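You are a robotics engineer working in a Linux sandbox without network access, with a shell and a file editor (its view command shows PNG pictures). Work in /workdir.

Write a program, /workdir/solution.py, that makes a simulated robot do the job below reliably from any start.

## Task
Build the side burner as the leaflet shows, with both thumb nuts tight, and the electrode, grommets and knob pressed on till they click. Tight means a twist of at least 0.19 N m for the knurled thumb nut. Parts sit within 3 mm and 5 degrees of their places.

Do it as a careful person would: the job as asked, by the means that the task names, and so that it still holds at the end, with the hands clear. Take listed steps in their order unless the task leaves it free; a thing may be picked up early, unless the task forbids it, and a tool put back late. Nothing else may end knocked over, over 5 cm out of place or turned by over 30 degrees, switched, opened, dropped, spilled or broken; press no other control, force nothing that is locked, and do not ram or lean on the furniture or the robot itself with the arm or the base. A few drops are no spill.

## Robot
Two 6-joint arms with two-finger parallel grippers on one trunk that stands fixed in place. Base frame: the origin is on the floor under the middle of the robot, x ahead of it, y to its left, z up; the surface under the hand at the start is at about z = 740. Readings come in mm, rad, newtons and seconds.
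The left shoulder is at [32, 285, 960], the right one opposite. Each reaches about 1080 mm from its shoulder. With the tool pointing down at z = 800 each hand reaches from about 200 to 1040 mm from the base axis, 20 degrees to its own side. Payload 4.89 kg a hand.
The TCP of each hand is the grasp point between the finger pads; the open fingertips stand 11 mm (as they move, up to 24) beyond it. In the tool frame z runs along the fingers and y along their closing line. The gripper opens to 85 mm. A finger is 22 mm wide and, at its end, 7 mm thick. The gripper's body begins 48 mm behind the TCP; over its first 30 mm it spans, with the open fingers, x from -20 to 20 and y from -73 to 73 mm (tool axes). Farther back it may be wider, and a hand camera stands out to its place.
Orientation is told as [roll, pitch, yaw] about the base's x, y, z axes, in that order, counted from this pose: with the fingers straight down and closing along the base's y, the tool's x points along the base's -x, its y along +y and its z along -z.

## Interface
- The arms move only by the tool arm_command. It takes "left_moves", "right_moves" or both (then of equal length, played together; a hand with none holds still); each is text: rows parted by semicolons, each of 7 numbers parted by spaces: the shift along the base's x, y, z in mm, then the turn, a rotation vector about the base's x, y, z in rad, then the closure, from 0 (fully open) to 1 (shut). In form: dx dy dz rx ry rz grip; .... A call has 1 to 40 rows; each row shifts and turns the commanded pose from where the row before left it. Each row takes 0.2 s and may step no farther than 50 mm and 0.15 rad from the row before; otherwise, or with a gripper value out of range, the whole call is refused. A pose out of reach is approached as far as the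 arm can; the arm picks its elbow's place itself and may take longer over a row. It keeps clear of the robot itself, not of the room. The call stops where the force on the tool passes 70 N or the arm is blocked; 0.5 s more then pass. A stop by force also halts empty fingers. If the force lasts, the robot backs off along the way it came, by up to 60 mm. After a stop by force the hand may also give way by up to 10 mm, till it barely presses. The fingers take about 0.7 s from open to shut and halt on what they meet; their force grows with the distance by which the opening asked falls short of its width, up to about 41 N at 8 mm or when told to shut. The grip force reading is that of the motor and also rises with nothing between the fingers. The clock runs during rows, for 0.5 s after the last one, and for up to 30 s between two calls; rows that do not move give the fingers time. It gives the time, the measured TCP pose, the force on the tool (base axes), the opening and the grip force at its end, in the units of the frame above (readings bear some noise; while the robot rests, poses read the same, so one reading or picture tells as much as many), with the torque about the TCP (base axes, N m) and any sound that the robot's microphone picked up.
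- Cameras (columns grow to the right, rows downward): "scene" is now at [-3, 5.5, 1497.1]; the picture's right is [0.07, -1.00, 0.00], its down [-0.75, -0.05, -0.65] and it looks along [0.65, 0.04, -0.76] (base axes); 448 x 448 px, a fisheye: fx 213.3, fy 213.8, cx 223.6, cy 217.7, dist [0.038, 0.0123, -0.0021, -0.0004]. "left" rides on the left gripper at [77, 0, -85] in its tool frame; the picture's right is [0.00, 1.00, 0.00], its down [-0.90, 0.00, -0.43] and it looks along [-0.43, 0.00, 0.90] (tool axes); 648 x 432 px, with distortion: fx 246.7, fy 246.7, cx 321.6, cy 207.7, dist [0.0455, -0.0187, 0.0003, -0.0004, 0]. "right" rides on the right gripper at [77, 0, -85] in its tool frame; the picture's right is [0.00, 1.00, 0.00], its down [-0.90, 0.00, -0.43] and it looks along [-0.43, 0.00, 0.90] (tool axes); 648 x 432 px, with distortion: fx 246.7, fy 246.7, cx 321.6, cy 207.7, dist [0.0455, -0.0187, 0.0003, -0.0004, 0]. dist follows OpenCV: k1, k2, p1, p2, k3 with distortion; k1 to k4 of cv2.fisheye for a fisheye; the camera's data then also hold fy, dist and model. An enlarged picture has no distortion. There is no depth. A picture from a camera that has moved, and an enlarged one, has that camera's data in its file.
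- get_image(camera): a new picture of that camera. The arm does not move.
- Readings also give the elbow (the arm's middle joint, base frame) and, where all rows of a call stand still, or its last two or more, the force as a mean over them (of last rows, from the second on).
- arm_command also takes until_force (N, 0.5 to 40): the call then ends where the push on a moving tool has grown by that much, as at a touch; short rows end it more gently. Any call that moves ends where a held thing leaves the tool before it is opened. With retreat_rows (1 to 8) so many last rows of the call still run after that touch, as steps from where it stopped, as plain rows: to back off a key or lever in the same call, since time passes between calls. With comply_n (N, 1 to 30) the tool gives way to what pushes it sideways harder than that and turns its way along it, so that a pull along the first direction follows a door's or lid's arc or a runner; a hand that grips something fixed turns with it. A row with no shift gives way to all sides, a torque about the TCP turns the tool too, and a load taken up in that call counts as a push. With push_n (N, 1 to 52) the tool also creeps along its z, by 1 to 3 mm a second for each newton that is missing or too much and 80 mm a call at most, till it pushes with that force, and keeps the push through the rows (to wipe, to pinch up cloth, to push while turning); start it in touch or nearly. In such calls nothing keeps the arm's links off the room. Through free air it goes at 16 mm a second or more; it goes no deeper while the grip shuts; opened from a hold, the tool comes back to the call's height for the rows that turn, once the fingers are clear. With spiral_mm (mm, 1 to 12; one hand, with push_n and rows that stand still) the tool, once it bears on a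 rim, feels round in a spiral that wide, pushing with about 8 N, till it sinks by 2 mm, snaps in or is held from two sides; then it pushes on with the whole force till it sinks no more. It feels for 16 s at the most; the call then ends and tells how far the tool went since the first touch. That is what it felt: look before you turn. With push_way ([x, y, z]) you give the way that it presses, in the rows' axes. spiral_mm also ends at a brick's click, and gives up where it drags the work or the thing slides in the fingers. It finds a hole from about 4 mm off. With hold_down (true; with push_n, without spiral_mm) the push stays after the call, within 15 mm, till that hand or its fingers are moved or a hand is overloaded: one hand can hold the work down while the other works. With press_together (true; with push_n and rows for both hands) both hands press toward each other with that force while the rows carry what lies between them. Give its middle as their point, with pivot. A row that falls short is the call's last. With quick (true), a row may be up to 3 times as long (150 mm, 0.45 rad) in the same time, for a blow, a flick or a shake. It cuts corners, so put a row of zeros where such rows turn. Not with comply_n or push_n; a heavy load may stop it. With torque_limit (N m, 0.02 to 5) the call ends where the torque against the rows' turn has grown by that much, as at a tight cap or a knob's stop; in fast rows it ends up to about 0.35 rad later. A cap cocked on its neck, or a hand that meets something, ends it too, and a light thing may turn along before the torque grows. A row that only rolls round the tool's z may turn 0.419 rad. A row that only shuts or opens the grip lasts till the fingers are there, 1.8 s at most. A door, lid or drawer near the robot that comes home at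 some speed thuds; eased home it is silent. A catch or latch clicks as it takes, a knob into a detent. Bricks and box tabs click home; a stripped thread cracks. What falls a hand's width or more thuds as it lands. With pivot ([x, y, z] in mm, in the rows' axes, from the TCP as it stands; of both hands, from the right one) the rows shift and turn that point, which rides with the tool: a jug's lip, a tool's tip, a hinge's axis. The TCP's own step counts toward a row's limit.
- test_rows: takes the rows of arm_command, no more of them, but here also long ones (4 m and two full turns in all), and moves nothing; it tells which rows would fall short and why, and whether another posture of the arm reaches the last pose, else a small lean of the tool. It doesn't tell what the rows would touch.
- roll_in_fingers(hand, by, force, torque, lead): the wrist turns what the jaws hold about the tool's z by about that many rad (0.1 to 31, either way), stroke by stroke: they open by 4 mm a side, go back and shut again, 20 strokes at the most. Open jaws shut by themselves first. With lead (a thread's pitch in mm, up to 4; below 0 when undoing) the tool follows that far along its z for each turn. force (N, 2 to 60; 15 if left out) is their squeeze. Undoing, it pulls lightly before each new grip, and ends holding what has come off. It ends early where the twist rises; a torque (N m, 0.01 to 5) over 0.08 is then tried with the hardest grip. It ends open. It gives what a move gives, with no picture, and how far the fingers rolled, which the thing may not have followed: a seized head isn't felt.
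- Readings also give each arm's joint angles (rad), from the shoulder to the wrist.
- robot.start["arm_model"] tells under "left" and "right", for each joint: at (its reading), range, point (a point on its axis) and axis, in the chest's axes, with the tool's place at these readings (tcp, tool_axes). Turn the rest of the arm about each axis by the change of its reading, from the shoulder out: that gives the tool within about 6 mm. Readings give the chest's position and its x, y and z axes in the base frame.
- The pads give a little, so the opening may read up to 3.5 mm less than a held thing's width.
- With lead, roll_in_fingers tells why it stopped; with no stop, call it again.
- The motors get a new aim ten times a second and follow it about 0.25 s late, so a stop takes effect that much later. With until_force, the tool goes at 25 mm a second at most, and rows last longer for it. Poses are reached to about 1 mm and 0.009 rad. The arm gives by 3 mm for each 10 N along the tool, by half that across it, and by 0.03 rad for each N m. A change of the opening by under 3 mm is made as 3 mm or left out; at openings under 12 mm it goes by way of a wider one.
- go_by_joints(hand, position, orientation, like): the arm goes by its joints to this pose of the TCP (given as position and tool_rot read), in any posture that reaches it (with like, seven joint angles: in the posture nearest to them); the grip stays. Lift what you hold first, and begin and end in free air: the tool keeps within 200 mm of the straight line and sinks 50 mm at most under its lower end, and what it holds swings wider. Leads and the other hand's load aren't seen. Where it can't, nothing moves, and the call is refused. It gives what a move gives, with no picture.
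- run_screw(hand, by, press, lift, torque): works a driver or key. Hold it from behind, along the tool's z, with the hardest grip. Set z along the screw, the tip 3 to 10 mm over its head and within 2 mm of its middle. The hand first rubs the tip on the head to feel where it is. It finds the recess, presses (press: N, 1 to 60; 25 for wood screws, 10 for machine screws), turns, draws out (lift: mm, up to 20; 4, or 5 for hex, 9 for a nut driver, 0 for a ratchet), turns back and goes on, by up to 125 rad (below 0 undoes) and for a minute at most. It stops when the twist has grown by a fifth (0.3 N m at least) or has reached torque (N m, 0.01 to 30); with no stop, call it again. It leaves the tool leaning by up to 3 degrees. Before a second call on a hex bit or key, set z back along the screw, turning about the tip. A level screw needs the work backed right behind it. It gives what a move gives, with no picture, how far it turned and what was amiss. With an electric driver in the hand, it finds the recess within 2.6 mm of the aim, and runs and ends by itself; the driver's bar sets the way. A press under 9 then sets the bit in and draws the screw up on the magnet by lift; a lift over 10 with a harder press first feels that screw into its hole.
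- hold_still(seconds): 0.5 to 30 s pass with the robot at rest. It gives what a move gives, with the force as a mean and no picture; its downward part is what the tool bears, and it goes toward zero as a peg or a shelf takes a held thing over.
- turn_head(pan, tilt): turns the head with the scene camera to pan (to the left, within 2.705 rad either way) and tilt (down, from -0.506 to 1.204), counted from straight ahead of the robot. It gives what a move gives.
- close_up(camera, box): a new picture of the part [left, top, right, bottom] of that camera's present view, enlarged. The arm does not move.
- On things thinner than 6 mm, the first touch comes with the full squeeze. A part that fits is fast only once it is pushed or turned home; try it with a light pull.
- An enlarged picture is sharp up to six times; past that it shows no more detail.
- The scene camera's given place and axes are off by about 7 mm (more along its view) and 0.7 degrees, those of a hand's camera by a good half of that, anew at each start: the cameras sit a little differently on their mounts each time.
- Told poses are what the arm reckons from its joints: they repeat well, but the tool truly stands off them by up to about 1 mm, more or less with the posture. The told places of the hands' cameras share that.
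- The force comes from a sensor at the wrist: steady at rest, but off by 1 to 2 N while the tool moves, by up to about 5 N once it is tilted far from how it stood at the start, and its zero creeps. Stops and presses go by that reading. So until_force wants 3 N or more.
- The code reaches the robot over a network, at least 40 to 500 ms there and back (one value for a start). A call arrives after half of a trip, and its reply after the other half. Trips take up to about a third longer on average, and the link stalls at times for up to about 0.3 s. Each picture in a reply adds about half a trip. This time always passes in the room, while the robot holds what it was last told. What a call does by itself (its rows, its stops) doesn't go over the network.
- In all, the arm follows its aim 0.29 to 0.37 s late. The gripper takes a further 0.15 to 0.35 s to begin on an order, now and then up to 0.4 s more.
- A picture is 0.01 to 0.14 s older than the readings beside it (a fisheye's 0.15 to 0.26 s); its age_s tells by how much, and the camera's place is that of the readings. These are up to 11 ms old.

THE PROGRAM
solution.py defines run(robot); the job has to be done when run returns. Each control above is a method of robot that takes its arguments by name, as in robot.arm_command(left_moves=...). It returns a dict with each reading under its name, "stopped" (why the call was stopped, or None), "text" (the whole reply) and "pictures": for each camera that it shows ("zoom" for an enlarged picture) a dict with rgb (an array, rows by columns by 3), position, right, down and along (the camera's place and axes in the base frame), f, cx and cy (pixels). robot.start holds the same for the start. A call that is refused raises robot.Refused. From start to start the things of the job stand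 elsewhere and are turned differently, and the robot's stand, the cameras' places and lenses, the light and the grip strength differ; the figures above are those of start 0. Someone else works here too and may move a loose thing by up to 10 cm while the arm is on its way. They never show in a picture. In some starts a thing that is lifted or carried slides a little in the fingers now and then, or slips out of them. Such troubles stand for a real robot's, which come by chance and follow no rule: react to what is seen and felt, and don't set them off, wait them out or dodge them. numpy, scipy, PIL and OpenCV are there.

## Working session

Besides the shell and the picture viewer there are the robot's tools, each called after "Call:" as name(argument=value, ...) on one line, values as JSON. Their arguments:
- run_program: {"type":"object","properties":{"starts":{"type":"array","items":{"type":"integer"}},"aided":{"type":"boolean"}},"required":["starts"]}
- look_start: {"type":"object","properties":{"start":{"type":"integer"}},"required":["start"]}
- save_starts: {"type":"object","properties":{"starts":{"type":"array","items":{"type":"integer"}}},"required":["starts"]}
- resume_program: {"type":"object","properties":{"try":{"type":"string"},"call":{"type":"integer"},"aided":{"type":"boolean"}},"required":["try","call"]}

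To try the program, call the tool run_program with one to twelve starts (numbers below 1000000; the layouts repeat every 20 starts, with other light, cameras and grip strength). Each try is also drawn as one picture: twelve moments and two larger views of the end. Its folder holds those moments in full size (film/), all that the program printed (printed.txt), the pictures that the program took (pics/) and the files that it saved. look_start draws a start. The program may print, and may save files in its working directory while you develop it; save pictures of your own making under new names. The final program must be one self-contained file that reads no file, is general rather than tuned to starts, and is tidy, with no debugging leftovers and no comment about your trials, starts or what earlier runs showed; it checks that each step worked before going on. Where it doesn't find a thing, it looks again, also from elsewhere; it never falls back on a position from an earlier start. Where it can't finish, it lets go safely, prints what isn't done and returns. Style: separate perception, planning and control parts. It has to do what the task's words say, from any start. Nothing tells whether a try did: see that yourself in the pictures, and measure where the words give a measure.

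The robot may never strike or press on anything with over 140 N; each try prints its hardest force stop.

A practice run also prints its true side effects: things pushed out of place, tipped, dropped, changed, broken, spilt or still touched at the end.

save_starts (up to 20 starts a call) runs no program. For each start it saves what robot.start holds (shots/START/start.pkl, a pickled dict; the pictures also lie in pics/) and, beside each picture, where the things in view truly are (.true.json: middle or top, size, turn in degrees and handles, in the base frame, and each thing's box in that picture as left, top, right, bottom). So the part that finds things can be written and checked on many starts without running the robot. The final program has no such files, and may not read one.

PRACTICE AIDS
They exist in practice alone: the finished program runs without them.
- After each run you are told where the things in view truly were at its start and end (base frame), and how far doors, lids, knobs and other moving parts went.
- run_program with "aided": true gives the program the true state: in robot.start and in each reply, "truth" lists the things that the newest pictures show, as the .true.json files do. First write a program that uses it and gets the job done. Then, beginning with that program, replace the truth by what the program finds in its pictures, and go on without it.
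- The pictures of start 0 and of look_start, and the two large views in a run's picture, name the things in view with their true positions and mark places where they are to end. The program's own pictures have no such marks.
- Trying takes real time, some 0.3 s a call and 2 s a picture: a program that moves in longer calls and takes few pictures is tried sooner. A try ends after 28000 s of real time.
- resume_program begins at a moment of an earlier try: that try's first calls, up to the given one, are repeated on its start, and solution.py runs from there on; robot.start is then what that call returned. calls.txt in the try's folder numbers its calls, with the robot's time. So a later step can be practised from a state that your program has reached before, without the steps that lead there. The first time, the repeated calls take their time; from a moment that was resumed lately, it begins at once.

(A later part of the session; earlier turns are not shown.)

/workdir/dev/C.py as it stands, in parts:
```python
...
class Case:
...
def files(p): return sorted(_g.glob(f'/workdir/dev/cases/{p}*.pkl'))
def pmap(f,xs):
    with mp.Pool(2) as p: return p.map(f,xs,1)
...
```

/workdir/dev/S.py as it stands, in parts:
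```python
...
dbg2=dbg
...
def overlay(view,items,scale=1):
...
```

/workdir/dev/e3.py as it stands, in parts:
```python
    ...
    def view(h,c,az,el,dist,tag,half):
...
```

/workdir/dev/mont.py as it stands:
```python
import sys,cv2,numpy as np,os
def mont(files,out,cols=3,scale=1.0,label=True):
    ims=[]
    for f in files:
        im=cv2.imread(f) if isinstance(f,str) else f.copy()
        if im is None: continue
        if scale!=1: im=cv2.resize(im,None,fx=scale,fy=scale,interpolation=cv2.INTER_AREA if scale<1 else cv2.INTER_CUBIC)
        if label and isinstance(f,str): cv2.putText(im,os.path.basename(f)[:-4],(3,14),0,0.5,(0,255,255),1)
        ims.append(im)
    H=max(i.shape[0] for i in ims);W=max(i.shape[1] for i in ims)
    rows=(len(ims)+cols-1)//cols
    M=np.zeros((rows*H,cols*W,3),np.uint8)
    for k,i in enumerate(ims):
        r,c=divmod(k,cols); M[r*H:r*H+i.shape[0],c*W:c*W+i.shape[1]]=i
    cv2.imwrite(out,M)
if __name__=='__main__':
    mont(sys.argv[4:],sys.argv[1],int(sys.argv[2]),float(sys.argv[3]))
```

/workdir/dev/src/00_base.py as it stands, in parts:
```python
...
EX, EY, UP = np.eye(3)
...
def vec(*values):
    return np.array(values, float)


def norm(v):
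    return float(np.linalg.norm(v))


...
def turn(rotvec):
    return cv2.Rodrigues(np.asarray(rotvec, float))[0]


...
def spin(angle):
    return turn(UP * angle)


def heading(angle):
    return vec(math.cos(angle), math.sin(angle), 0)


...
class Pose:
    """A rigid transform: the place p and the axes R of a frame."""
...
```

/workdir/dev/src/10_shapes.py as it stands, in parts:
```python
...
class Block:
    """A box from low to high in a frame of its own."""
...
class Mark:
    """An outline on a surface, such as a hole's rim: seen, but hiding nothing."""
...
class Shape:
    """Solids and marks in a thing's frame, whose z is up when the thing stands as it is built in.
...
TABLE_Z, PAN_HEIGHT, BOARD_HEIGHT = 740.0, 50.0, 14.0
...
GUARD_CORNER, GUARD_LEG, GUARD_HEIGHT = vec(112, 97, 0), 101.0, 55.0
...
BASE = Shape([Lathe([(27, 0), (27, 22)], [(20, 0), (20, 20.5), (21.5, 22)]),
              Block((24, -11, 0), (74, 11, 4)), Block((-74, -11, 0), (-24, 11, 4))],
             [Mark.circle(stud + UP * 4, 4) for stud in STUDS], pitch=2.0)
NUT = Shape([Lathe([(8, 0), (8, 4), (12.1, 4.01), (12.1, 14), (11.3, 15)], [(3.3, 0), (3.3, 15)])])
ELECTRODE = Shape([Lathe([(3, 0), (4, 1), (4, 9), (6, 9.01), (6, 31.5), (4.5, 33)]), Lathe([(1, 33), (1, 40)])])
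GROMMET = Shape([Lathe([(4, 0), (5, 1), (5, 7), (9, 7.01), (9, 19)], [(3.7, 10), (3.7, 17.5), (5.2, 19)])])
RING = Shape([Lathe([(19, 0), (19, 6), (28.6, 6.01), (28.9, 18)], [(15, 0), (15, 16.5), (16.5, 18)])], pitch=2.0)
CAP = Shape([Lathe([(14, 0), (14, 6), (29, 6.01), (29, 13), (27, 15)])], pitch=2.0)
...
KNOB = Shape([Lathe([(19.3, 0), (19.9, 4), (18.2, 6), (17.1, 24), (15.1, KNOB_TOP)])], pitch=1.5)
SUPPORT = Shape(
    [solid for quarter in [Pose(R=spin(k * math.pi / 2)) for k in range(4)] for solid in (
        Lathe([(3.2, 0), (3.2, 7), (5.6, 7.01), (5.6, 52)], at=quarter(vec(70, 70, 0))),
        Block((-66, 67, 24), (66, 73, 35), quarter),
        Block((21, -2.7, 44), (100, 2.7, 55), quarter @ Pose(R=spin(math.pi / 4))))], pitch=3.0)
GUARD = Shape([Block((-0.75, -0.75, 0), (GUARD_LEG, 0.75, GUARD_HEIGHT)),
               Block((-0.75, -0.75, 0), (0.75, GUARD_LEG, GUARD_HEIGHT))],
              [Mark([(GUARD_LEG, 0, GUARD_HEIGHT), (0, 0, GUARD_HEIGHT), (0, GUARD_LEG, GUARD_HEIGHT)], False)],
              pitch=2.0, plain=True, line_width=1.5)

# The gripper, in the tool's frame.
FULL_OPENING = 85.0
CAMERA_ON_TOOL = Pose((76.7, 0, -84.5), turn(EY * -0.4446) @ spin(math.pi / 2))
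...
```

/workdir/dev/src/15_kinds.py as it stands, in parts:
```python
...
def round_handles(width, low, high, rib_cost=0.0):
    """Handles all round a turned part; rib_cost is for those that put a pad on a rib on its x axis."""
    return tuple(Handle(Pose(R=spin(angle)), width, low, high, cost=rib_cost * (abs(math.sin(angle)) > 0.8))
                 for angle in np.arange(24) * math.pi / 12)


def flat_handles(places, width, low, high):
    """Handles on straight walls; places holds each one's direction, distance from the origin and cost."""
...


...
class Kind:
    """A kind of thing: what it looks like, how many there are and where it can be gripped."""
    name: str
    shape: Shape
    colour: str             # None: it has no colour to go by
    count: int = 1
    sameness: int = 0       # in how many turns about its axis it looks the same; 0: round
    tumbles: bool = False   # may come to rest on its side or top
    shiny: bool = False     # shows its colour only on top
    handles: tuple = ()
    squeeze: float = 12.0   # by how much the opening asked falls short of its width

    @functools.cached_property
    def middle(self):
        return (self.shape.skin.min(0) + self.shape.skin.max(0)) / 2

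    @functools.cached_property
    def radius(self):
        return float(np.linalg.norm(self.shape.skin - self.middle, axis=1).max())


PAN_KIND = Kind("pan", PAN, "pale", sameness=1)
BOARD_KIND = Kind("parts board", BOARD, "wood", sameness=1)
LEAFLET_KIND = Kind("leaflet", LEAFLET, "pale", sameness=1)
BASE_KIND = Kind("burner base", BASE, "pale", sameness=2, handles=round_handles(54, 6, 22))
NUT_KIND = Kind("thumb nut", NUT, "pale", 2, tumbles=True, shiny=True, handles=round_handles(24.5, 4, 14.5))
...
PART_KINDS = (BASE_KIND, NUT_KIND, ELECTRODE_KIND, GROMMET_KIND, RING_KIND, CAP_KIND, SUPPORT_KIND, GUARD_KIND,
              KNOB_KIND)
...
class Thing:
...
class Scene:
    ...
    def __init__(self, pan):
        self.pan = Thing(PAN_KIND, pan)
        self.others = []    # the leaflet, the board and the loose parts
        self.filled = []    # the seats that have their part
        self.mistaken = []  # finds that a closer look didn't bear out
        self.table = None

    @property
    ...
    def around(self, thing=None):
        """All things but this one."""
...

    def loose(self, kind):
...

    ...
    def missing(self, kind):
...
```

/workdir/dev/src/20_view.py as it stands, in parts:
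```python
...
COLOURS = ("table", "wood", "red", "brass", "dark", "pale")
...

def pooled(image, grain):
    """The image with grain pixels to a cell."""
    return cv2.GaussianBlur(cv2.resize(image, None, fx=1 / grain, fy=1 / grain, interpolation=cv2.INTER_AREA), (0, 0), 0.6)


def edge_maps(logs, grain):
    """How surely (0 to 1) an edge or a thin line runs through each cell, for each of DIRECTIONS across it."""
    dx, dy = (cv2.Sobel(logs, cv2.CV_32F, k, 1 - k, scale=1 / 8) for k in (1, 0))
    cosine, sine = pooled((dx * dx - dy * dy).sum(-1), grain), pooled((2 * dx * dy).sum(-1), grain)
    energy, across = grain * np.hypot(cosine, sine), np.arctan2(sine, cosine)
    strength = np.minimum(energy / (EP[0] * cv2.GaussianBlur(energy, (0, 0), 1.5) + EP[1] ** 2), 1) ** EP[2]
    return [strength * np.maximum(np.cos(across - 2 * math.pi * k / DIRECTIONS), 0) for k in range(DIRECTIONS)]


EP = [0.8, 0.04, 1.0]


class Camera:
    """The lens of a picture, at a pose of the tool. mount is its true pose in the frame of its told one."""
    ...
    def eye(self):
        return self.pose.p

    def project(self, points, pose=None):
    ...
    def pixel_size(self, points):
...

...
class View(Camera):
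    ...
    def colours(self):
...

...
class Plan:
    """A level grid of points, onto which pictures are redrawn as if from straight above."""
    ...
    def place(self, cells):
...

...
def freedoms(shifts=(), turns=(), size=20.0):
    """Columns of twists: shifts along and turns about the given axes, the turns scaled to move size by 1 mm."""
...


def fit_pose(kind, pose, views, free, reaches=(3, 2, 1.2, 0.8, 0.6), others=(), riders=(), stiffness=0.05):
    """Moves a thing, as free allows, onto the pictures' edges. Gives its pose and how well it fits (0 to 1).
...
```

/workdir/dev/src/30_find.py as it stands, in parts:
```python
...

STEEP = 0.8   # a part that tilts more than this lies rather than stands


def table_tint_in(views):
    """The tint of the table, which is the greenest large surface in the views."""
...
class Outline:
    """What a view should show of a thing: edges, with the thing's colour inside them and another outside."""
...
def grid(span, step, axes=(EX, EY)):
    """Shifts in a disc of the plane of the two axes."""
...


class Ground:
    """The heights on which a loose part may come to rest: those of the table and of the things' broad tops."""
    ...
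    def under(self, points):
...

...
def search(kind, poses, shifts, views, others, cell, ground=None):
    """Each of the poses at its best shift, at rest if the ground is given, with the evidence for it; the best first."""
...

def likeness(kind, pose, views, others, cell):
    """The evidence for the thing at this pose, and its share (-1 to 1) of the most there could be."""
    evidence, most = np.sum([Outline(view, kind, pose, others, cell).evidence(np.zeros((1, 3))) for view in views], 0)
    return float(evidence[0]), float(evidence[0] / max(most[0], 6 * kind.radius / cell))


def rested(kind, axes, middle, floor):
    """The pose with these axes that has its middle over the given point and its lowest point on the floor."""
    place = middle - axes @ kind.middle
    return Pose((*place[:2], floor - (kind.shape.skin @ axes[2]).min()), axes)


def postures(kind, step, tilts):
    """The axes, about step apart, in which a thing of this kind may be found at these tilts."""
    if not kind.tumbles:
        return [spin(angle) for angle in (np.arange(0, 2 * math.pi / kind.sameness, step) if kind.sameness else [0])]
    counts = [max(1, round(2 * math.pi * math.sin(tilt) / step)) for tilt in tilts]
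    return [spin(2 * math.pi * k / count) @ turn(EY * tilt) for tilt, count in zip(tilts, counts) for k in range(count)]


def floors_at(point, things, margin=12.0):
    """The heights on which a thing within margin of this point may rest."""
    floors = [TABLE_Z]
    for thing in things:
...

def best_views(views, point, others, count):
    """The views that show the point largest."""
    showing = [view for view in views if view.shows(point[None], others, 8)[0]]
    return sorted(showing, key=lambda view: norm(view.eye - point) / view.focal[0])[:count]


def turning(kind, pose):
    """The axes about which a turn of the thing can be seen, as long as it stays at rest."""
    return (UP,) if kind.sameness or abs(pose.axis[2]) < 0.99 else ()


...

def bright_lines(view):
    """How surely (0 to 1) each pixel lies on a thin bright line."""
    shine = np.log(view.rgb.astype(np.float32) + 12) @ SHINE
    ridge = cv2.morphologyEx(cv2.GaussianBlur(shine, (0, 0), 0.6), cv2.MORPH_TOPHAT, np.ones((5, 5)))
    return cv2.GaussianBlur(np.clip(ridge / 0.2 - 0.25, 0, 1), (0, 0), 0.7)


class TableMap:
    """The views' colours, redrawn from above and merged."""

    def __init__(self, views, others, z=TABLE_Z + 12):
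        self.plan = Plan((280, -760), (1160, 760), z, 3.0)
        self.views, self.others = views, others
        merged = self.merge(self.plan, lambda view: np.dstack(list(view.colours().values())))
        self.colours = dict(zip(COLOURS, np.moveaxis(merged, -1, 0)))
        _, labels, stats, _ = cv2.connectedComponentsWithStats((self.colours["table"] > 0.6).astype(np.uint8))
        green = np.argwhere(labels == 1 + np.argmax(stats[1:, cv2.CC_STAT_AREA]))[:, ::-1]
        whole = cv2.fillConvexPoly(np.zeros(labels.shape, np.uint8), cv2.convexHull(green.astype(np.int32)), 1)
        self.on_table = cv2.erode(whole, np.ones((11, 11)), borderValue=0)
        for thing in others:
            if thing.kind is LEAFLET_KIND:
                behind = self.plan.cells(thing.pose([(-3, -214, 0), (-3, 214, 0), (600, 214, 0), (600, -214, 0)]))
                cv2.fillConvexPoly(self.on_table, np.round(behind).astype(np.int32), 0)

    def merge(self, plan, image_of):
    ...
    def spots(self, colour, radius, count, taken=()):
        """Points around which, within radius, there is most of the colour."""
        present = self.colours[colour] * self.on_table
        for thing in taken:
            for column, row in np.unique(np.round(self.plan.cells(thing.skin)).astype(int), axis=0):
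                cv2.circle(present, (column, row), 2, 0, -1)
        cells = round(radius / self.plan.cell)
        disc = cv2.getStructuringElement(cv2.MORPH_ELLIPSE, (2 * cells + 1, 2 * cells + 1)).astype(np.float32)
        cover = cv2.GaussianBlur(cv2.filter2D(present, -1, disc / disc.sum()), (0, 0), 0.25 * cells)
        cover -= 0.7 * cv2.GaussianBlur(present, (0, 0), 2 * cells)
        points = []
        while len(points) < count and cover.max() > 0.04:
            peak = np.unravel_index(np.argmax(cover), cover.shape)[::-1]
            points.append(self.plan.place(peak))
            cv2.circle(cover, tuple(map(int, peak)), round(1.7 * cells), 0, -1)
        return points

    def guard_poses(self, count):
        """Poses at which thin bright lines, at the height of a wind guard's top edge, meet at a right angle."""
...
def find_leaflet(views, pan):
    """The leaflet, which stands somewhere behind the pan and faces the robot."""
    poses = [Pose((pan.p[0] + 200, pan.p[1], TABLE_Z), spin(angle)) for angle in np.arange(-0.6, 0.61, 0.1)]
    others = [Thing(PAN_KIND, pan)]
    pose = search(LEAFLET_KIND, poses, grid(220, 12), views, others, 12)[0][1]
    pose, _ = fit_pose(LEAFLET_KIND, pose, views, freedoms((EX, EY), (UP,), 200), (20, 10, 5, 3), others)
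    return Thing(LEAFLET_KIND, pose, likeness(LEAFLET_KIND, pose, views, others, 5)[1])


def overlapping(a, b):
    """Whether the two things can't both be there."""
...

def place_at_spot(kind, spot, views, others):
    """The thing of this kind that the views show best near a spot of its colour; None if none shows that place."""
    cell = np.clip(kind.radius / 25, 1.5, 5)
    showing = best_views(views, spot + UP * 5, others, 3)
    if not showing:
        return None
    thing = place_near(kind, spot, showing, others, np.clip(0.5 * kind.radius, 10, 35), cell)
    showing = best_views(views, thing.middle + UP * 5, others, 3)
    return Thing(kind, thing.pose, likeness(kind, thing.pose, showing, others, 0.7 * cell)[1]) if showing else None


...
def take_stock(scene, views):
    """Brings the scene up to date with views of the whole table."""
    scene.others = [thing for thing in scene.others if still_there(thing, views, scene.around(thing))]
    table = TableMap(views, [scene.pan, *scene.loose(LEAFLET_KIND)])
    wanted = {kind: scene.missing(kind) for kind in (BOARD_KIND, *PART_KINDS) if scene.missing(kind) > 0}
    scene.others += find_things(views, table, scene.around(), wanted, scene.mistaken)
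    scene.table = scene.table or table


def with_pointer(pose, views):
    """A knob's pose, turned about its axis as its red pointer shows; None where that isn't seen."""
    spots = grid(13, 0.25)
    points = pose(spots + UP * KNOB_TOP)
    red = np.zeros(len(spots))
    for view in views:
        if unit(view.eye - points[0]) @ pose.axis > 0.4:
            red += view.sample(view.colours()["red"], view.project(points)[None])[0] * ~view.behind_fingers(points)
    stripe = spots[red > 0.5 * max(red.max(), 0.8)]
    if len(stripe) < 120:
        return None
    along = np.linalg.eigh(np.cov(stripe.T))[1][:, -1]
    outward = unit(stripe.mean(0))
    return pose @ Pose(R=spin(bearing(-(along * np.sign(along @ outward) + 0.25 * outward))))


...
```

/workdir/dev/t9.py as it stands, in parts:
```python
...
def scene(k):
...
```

```bash
cd /workdir/dev; python - <<'E'
def sub(f,a,b,cnt=1):
    s=open(f).read(); assert s.count(a)>=1,(f,a); open(f,'w').write(s.replace(a,b,cnt))
def cut(f,a,b,new):
    s=open(f).read(); i=s.index(a); j=s.index(b,i); open(f,'w').write(s[:i]+new+s[j:])
V='src/20_view.py'; F='src/30_find.py'; K='src/15_kinds.py'; H='src/10_shapes.py'
sub(V,'(EP[0] * cv2.GaussianBlur(energy, (0, 0), 1.5) + EP[1] ** 2), 1) ** EP[2]','(0.8 * cv2.GaussianBlur(energy, (0, 0), 1.5) + 0.04 ** 2), 1)')
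sub(V,'EP = [0.8, 0.04, 1.0]\n\n\n','')
sub(V,'''def pooled(image, grain):
    """The image with grain pixels to a cell."""
    return cv2.GaussianBlur(cv2.resize(image, None, fx=1 / grain, fy=1 / grain, interpolation=cv2.INTER_AREA), (0, 0), 0.6)
''','''def pooled(image, grain):
    """The image with grain pixels to a cell."""
    small = cv2.resize(image, None, fx=1 / grain, fy=1 / grain, interpolation=cv2.INTER_AREA)
    return cv2.GaussianBlur(small, (0, 0), 0.6)
''')
cut(H,'GUARD = Shape(','\n# The gripper','''GUARD = Shape([Block((-0.75, -0.75, 0), (GUARD_LEG, 0.75, GUARD_HEIGHT)),
               Block((-0.75, -0.75, 0), (0.75, GUARD_LEG, GUARD_HEIGHT))], pitch=2.0)
GUARD_TOP = Shape(GUARD.solids, [Mark(GUARD_LEG * np.array([EX, 0 * EX, EY]) + UP * GUARD_HEIGHT, closed=False)],
                  pitch=2.0, plain=True, line_width=1.5)
''')
sub(K,'''    tumbles: bool = False   # may come to rest on its side or top
''','''    rests: tuple = (0.0,)   # the tilts at which it may come to rest on a level top
    leans: tuple = ()       # tilts that stand for all those at which it may lean on something
''')
sub(K,'PAN_KIND = Kind(','''TUMBLING = dict(rests=(0.0, math.pi / 2, math.pi), leans=(0.5, 1.0, 2.1, 2.6))
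TIPPING = (0.22, 0.44, 0.66)
PAN_KIND = Kind(''')
cut(K,'BASE_KIND =','PART_KINDS','''BASE_KIND = Kind("burner base", BASE, "pale", sameness=2, rests=(0.0, math.pi), leans=(*TIPPING, 1.57, 2.7),
                 handles=round_handles(54, 6, 22))
NUT_KIND = Kind("thumb nut", NUT, "pale", 2, shiny=True, handles=round_handles(24.5, 4, 14.5), **TUMBLING)
ELECTRODE_KIND = Kind("electrode", ELECTRODE, "pale", handles=round_handles(12, 9, 31.5), **TUMBLING)
GROMMET_KIND = Kind("grommet", GROMMET, "red", 4, handles=round_handles(18, 7, 19), squeeze=8.0, **TUMBLING)
RING_KIND = Kind("flame ring", RING, "brass", handles=round_handles(57, 6, 18), **TUMBLING)
CAP_KIND = Kind("burner cap", CAP, "dark", handles=round_handles(58, 6, 13), **TUMBLING)
SUPPORT_KIND = Kind("pan support", SUPPORT, "dark", sameness=4, leans=TIPPING,
                    handles=flat_handles([(math.pi / 4 + k * math.pi / 2, 32, 0) for k in range(4)], 6, 44, 55))
GUARD_KIND = Kind("wind guard", GUARD, None, 2, sameness=1, leans=(*TIPPING, 0.9),
                  handles=flat_handles([(angle, distance, cost) for angle in (0, math.pi / 2) for distance, cost
                                        in ((28, 0), (45, 1), (65, 3), (88, 9))], 1.5, 33, 55))
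KNOB_KIND = Kind("knob", KNOB, "dark", handles=round_handles(38, 5, 24, rib_cost=4.0), **TUMBLING)
''')
sub(K,'''        self.table = None
''','''        self.lost = None    # the last part that left the fingers, where it was then
        self.table = None
''')
cut(F,'def likeness','def rested','''def likeness(kind, pose, views, others, cell):
    """The share (-1 to 1) of the evidence for the thing at this pose, and the most evidence that there could be."""
    evidence, most = np.sum([Outline(view, kind, pose, others, cell).evidence(np.zeros((1, 3))) for view in views], 0)
    return float(evidence[0] / max(most[0], 6 * kind.radius / cell)), float(most[0])


''')
cut(F,'def postures','def best_views','''def postures(kind, step, tilts):
    """The axes, about step apart, that a thing of this kind can have at these tilts."""
    def angles(arc):
        return np.linspace(0, arc, max(1, round(arc / step)), endpoint=False)

    spins = angles(2 * math.pi / kind.sameness) if kind.sameness else [0.0]
    return [turn(heading(angle / max(math.sin(tilt), 1e-6)) * tilt) @ spin(roll)
            for tilt in tilts for angle in angles(2 * math.pi * math.sin(tilt)) for roll in spins]


''')
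cut(F,'def turning','def bright_lines','''class Finder:
    """Looks for a thing of one kind in some views, among other things that may hide it or bear it."""

    def __init__(self, kind, views, others, cell):
        self.kind, self.views, self.others, self.cell = kind, views, others, cell
        self.ground = Ground(others)

    def rated(self, pose, free, reach=2.0):
        """The thing fitted to the views from this pose, with its score; and the weight of the evidence for it."""
        reaches = self.cell * np.r_[np.geomspace(reach, 1, round(math.log2(reach)) + 1), 0.7, 0.7]
        pose, support = fit_pose(self.kind, pose, self.views, free, reaches, self.others)
        share, most = likeness(self.kind, pose, self.views, self.others, 0.7 * self.cell)
        score = share + support - 0.25
        return Thing(self.kind, pose, score), score * most

    def candidates(self, point, span, axes, cell):
        poses = [rested(self.kind, R, point, float(self.ground.under(point))) for R in axes]
        shifts = grid(max(span, 2 * cell), cell)
        return [pose for _, pose in search(self.kind, poses, shifts, self.views, self.others, cell, self.ground)]

    def resting(self, point, span):
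        """The best finds within span of the point that rest on a level top."""
        kind, finds = self.kind, []
        for tilt in kind.rests:
            axes = postures(kind, np.clip(3.5 * self.cell / kind.radius, 0.1, 0.45), [tilt])
            free = freedoms((EX, EY), (UP,) if len(axes) > 1 else (), kind.radius)
            finds += [self.rated(pose, free) for pose in self.candidates(point, span, axes, self.cell)[:2]]
        return finds

    def leaning(self, point, span, count=8):
        """The best finds within span of the point that lean on something."""
        kind = self.kind
        step, coarseness = (0.28, max(1.0, 6.0 / self.cell)) if kind.sameness else (0.45, 1.0)
        axes = postures(kind, step, kind.leans) + (GUARD_TOPPLED if kind is GUARD_KIND else [])
        poses = self.candidates(point, span, axes, coarseness * self.cell)[:count]
        return [self.loosely(pose, 2 * coarseness) for pose in poses]

    def loosely(self, pose, reach=2.0):
        """The find near this pose, free to move in all ways; it weighs less than one that rests."""
        free = freedoms(np.eye(3), pose.R.T[:3 if self.kind.sameness else 2], self.kind.radius)
        thing, weight = self.rated(pose, free, reach)
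        return thing, 0.87 * weight


def best_find(finds):
    return max(finds, key=lambda find: find[1])[0]


''')
sub(F,'''STEEP = 0.8   # a part that tilts more than this lies rather than stands
''','''STEEP = 0.8   # a part that tilts more than this lies rather than stands
GUARD_TOPPLED = [spin(yaw) @ turn(EX * math.pi / 2) @ spin(roll)   # on one of its legs, or on the ends of both
                 for yaw in np.arange(22) * math.pi / 11 for roll in (0, -0.75 * math.pi)]
''')
cut(F,'    def __init__(self, views, others, z=','        _, labels','''    def __init__(self, views, others):
        self.plan = Plan((280, -760), (1160, 760), TABLE_Z, 3.0)
        self.plan.points[..., 2] = Ground(others).under(self.plan.points) + 12
        self.views, self.others = views, others
        merged = self.merge(self.plan, lambda view: np.dstack([*view.colours().values(), np.max(edge_maps(view.logs, 1), 0)]))
        self.colours = dict(zip((*COLOURS, "edged"), np.moveaxis(merged, -1, 0)))
        self.colours["edged"] *= cv2.erode(np.uint8(self.plan.points[..., 2] > TABLE_Z + PAN_HEIGHT), np.ones((3, 3)))
''')
sub(F,'points.append(self.plan.place(peak))','points.append(self.plan.points[peak[::-1]])')
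sub(F,'likeness(LEAFLET_KIND, pose, views, others, 5)[1]','likeness(LEAFLET_KIND, pose, views, others, 5)[0]')
cut(F,'def place_at_spot','def with_pointer','''def survey_finder(kind, point, views, others):
    """A finder with the views of the table that show this point best; None if none of them shows it."""
    showing = best_views(views, point + UP * 5, others, 4 if kind is GUARD_KIND else 3)
    return Finder(kind, showing, others, np.clip(kind.radius / 25, 1.5, 5)) if showing else None


def candidates_for(kind, count, table, things, lost):
    """Things that may be of this kind, at the places where the table's map or the loss of a part hint at one."""
    if kind is GUARD_KIND:
        spots = [pose(kind.middle) for pose in table.guard_poses(count + 3)]
    else:
        radius = kind.radius * (0.75 if kind.radius < 25 else 0.95)
        spots = table.spots(kind.colour, radius, count + 3, [t for t in things if t.kind.colour == kind.colour])
        if lost and kind.colour == "pale":
            spots += table.spots("edged", radius, 14, [thing for thing in things if thing.kind is not PAN_KIND])
    for spot in spots:
        finder = survey_finder(kind, spot, table.views, things)
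        if finder:
            yield best_find(finder.resting(spot, np.clip(0.5 * kind.radius, 10, 40)))
    finder = lost and kind.sameness and survey_finder(kind, lost.middle, table.views, things)
    if finder:
        yield best_find(finder.resting(lost.middle, 120) + finder.leaning(lost.middle, 120, 24))


def find_things(scene, table):
    """Adds the things that are missing to the scene, as far as they can be found."""
    for kind in sorted((BOARD_KIND, *PART_KINDS), key=lambda kind: -kind.radius):
        if scene.missing(kind) > 0:
            lost = scene.lost if scene.lost and scene.lost.kind is kind else None
            candidates = list(candidates_for(kind, scene.missing(kind), table, scene.around(), lost))
            for thing in sorted(candidates, key=lambda thing: -thing.score + 0.3 * sum(
                    other.kind is kind and norm(other.middle - thing.middle) < 12 for other in scene.mistaken)):
                dbg2('   ',kind.name,thing.middle,round(thing.pose.tilt,2),round(thing.score,2))  #D
                if (scene.missing(kind) > 0 and thing.score > 0.05
                        and not any(overlapping(thing, other) for other in scene.around())):
                    scene.others.append(thing)


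def still_there(thing, views, others):
    """Whether the views show the thing at its place, or don't show that place at all."""
    finder = thing.kind is not LEAFLET_KIND and survey_finder(thing.kind, thing.middle, views, others)
    return not finder or finder.rated(thing.pose, freedoms((EX, EY)))[0].score > 0.2


def take_stock(scene, views):
    """Brings the scene up to date with views of the whole table."""
    scene.others = [thing for thing in scene.others if still_there(thing, views, scene.around(thing))]
    table = TableMap(views, [scene.pan, *scene.loose(LEAFLET_KIND)])
    find_things(scene, table)
    scene.table = scene.table or table


''')
E
cat > u7.py <<'E'
from C import *
import S
def one(f):
    c=Case(f); sc=c.scene; t0=time.time(); log=[]
    S.dbg2=lambda *a:log.append(a) if a[1]==c.kind.name else None
    sc.lost=Thing(c.kind,Pose(vec(*c.d['at'])-c.kind.middle)); before=list(sc.others); V=c.survey
    st=[]
    for t in before:
        fd=t.kind is not LEAFLET_KIND and survey_finder(t.kind,t.middle,V,sc.around(t))
        if fd: st.append((t.kind.name,round(fd.rated(t.pose,freedoms((EX,EY)))[0].score,2),c.tag))
    take_stock(sc,V)
    good=[a for a in log if norm(a[2]-c.centre)<max(10,0.2*c.kind.radius)]; bad=[a for a in log if norm(a[2]-c.centre)>max(20,0.4*c.kind.radius)]
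    ok=any(t.kind is c.kind and t not in before and norm(t.middle-c.centre)<max(10,0.2*c.kind.radius) for t in sc.others)
    return c.tag,ok,good and good[0][2:],bad and bad[0][2:],time.time()-t0,st,c.centre
if __name__=='__main__':
    fs=[f for f in files('drop') if not sys.argv[1:] or any(a in f for a in sys.argv[1:])]
    R=pmap(one,fs); pickle.dump(R,open('/tmp/r7.pkl','wb'))
    for tag,ok,g,b,t,st,ce in R:
        if not ok or not g or g[2]<0.5 or (b and g[2]-b[2]<0.3) or len(fs)<12: print(tag,ok,g and (round(norm(g[0]-ce)),g[1],g[2]),b and (b[0].round(),b[1],b[2]),round(t))
    print('ok',sum(r[1] for r in R),len(R),'time',np.mean([r[4] for r in R]),max(r[4] for r in R))
    for k in sorted({s[0] for r in R for s in r[5]}):
        a=sorted(s[1] for r in R for s in r[5] if s[0]==k); print(k,len(a),a[:6],np.median(a))
E
time python u7.py
```

```text
Still running in the background as job /tmp/bash_jobs.1000/144b6a62257e (pid 11292).
```

```bash
cat /tmp/bash_jobs.1000/144b6a62257e/std*
```

```text
real	18m34.864s
user	35m52.944s
sys	0m37.454s
022-200_1330 guar z792 T25 False [] (array([655.,  88., 801.]), 0.31, 1.06) 60
022-202_361 elec z746 T90 True (1, 1.57, 0.88) (array([842., 130., 746.]), 1.57, 0.59) 19
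022-203_1429 guar z767 T0 False (3, 0.0, 0.7) (array([938., -65., 788.]), 0.86, 1.41) 52
022-203_482 elec z796 T90 True (0, 1.57, 0.44) (array([907., 119., 746.]), 1.57, -0.13) 20
022-204_1065 guar z767 T0 False (2, 0.0, 0.82) (array([ 820., -353.,  768.]), 0.0, 0.84) 87
022-204_180 nut z747 T0 False (1, 0.0, 0.91) (array([ 961., -181.,  752.]), 1.57, 0.95) 20
022-204_441 elec z746 T90 True (1, 1.57, 0.79) (array([ 962., -185.,  746.]), 1.57, 0.77) 16
022-207_1282 guar z767 T0 False (2, 0.0, 0.62) (array([ 649., -241.,  814.]), 0.31, 0.88) 48
022-207_176 nut z797 T0 False (1, 0.0, 0.69) (array([769., -81., 752.]), 1.57, 1.02) 23
022-207_583 grom z749 T0 True (1, 0.0, 1.19) (array([547., -49., 800.]), 0.0, 1.01) 6
022-210_1147 guar z817 T0 True (1, 0.0, 0.74) (array([ 977., -397.,  768.]), 0.0, 0.83) 76
022-210_196 nut z747 T0 False (1, 0.0, 0.88) (array([1029., -173.,  752.]), 1.57, 1.0) 16
022-212_1239 supp z822 T0 True (8, 0.0, 0.38) (array([890., -86., 817.]), 0.0, -0.34) 90
022-212_124 nut z797 T180 False (1, 3.14, 0.34) (array([1036.,  294.,  752.]), 1.57, 1.05) 18
022-212_390 elec z796 T90 False (0, 1.57, 0.22) (array([1051.,  300.,  746.]), 1.57, 0.82) 17
022-214_1015 guar z767 T0 False (1, 0.0, 0.36) (array([ 645., -481.,  768.]), 0.0, 0.82) 43
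022-214_125 nut z761 T0 False (1, 0.0, 0.91) (array([1081., -235.,  752.]), 1.57, 1.12) 16
ok 68 79 time 27.50387323355373 182.588716506958
burner base 1 [-0.47] -0.47
burner cap 55 [0.81, 0.81, 0.82, 0.84, 0.84, 0.85] 0.97
electrode 33 [-0.61, -0.59, -0.54, -0.44, 0.68, 0.7] 0.9
flame ring 46 [0.74, 0.76, 0.81, 0.82, 0.84, 0.88] 1.05
grommet 141 [-0.63, 0.38, 0.49, 0.5, 0.54, 0.73] 1.17
knob 74 [0.62, 0.62, 0.66, 0.66, 0.67, 0.67] 0.83
pan support 60 [0.73, 0.87, 0.87, 0.88, 0.88, 0.89] 0.99
parts board 79 [1.15, 1.15, 1.16, 1.17, 1.18, 1.18] 1.31
thumb nut 27 [0.41, 0.48, 0.56, 0.67, 0.69, 0.72] 0.92
wind guard 139 [-0.94, -0.26, 0.19, 0.31, 0.32, 0.36] 0.65
```

```bash
cd /workdir/dev; cat > u8.py <<'E'
from C import *
import S
def one(n):
    c=Case(n); sc=c.scene; sc.lost=Thing(c.kind,Pose(vec(*c.d['at'])-c.kind.middle)); V=c.survey
    sc.others=[t for t in sc.others if still_there(t,V,sc.around(t))]
    table=TableMap(V,[sc.pan,*sc.loose(LEAFLET_KIND)]); cs=sorted(candidates_for(c.kind,sc.missing(c.kind),table,sc.around(),sc.lost),key=lambda t:-t.score)
    t=[x for x in cs if norm(x.middle-c.centre)>20][0]; fd=survey_finder(c.kind,t.middle if not c.kind.sameness else sc.lost.middle,V,sc.around()); ims=[]
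    print(c.tag,t.middle,round(t.pose.tilt,2),round(t.score,2),likeness(c.kind,t.pose,fd.views,fd.others,0.7*fd.cell),6*c.kind.radius/fd.cell/0.7)
    for v in fd.views[:3]:
        r=int(max(40,1.5*c.kind.radius/float(v.pixel_size(t.middle)))); s=max(1,round(160/r)); im=cv2.copyMakeBorder(overlay(v,[(c.kind.shape,t.pose)],s),600*s,600*s,600*s,600*s,0); u,w=(np.clip(v.project(t.middle),-100,700)*s+600*s).astype(int)
        ims.append(cv2.resize(im[w-r*s:w+r*s,u-r*s:u+r*s],(210,210),interpolation=cv2.INTER_AREA))
    return np.hstack(ims+[0*ims[0]]*(3-len(ims)))
if __name__=='__main__':
    R=pmap(one,['drop_022-'+a for a in sys.argv[1:]]); R+=[0*R[0]]*(len(R)%2)
    cv2.imwrite('/workdir/pics/m.png',np.vstack([np.hstack(R[i:i+2]) for i in range(0,len(R),2)]))
E
time python u8.py 204_180 207_176 212_124 202_361 200_1330 203_1429
```

```text
022-200_1330 guar z792 T25 [654.819  87.983 800.851] 0.31 1.06 (0.7269565217391306, 279.3056443197179) 214.2857142857143
022-207_176 nut z797 T0 [768.73  -80.67  752.059] 1.57 1.02 (-0.4951580132241589, 369.4088665409763) 78.48774764644637
022-203_1429 guar z767 T0 [937.912 -65.045 788.218] 0.86 1.41 (0.9691176470588238, 295.73485827270434) 214.2857142857143multiprocessing.pool.RemoteTraceback: 
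"""
Traceback (most recent call last):
  File "/workdir/dev/u8.py", line 8, in one
    print(c.tag,t.middle,round(t.pose.tilt,2),round(t.score,2),likeness(c.kind,t.pose,fd.views,fd.others,0.7*fd.cell),6*c.kind.radius/fd.cell/0.7)
                                                                                      ^^^^^^^^
AttributeError: 'NoneType' object has no attribute 'views'
"""

The above exception was the direct cause of the following exception:

Traceback (most recent call last):
  File "/workdir/dev/u8.py", line 14, in <module>
    R=pmap(one,['drop_022-'+a for a in sys.argv[1:]]); R+=[0*R[0]]*(len(R)%2)
  File "/workdir/dev/C.py", line 22, in pmap
    with mp.Pool(2) as p: return p.map(f,xs,1)
                                 ~~~~~^^^^^^^^
AttributeError: 'NoneType' object has no attribute 'views'

real	1m2.293s
user	2m0.964s
sys	0m1.268s
```

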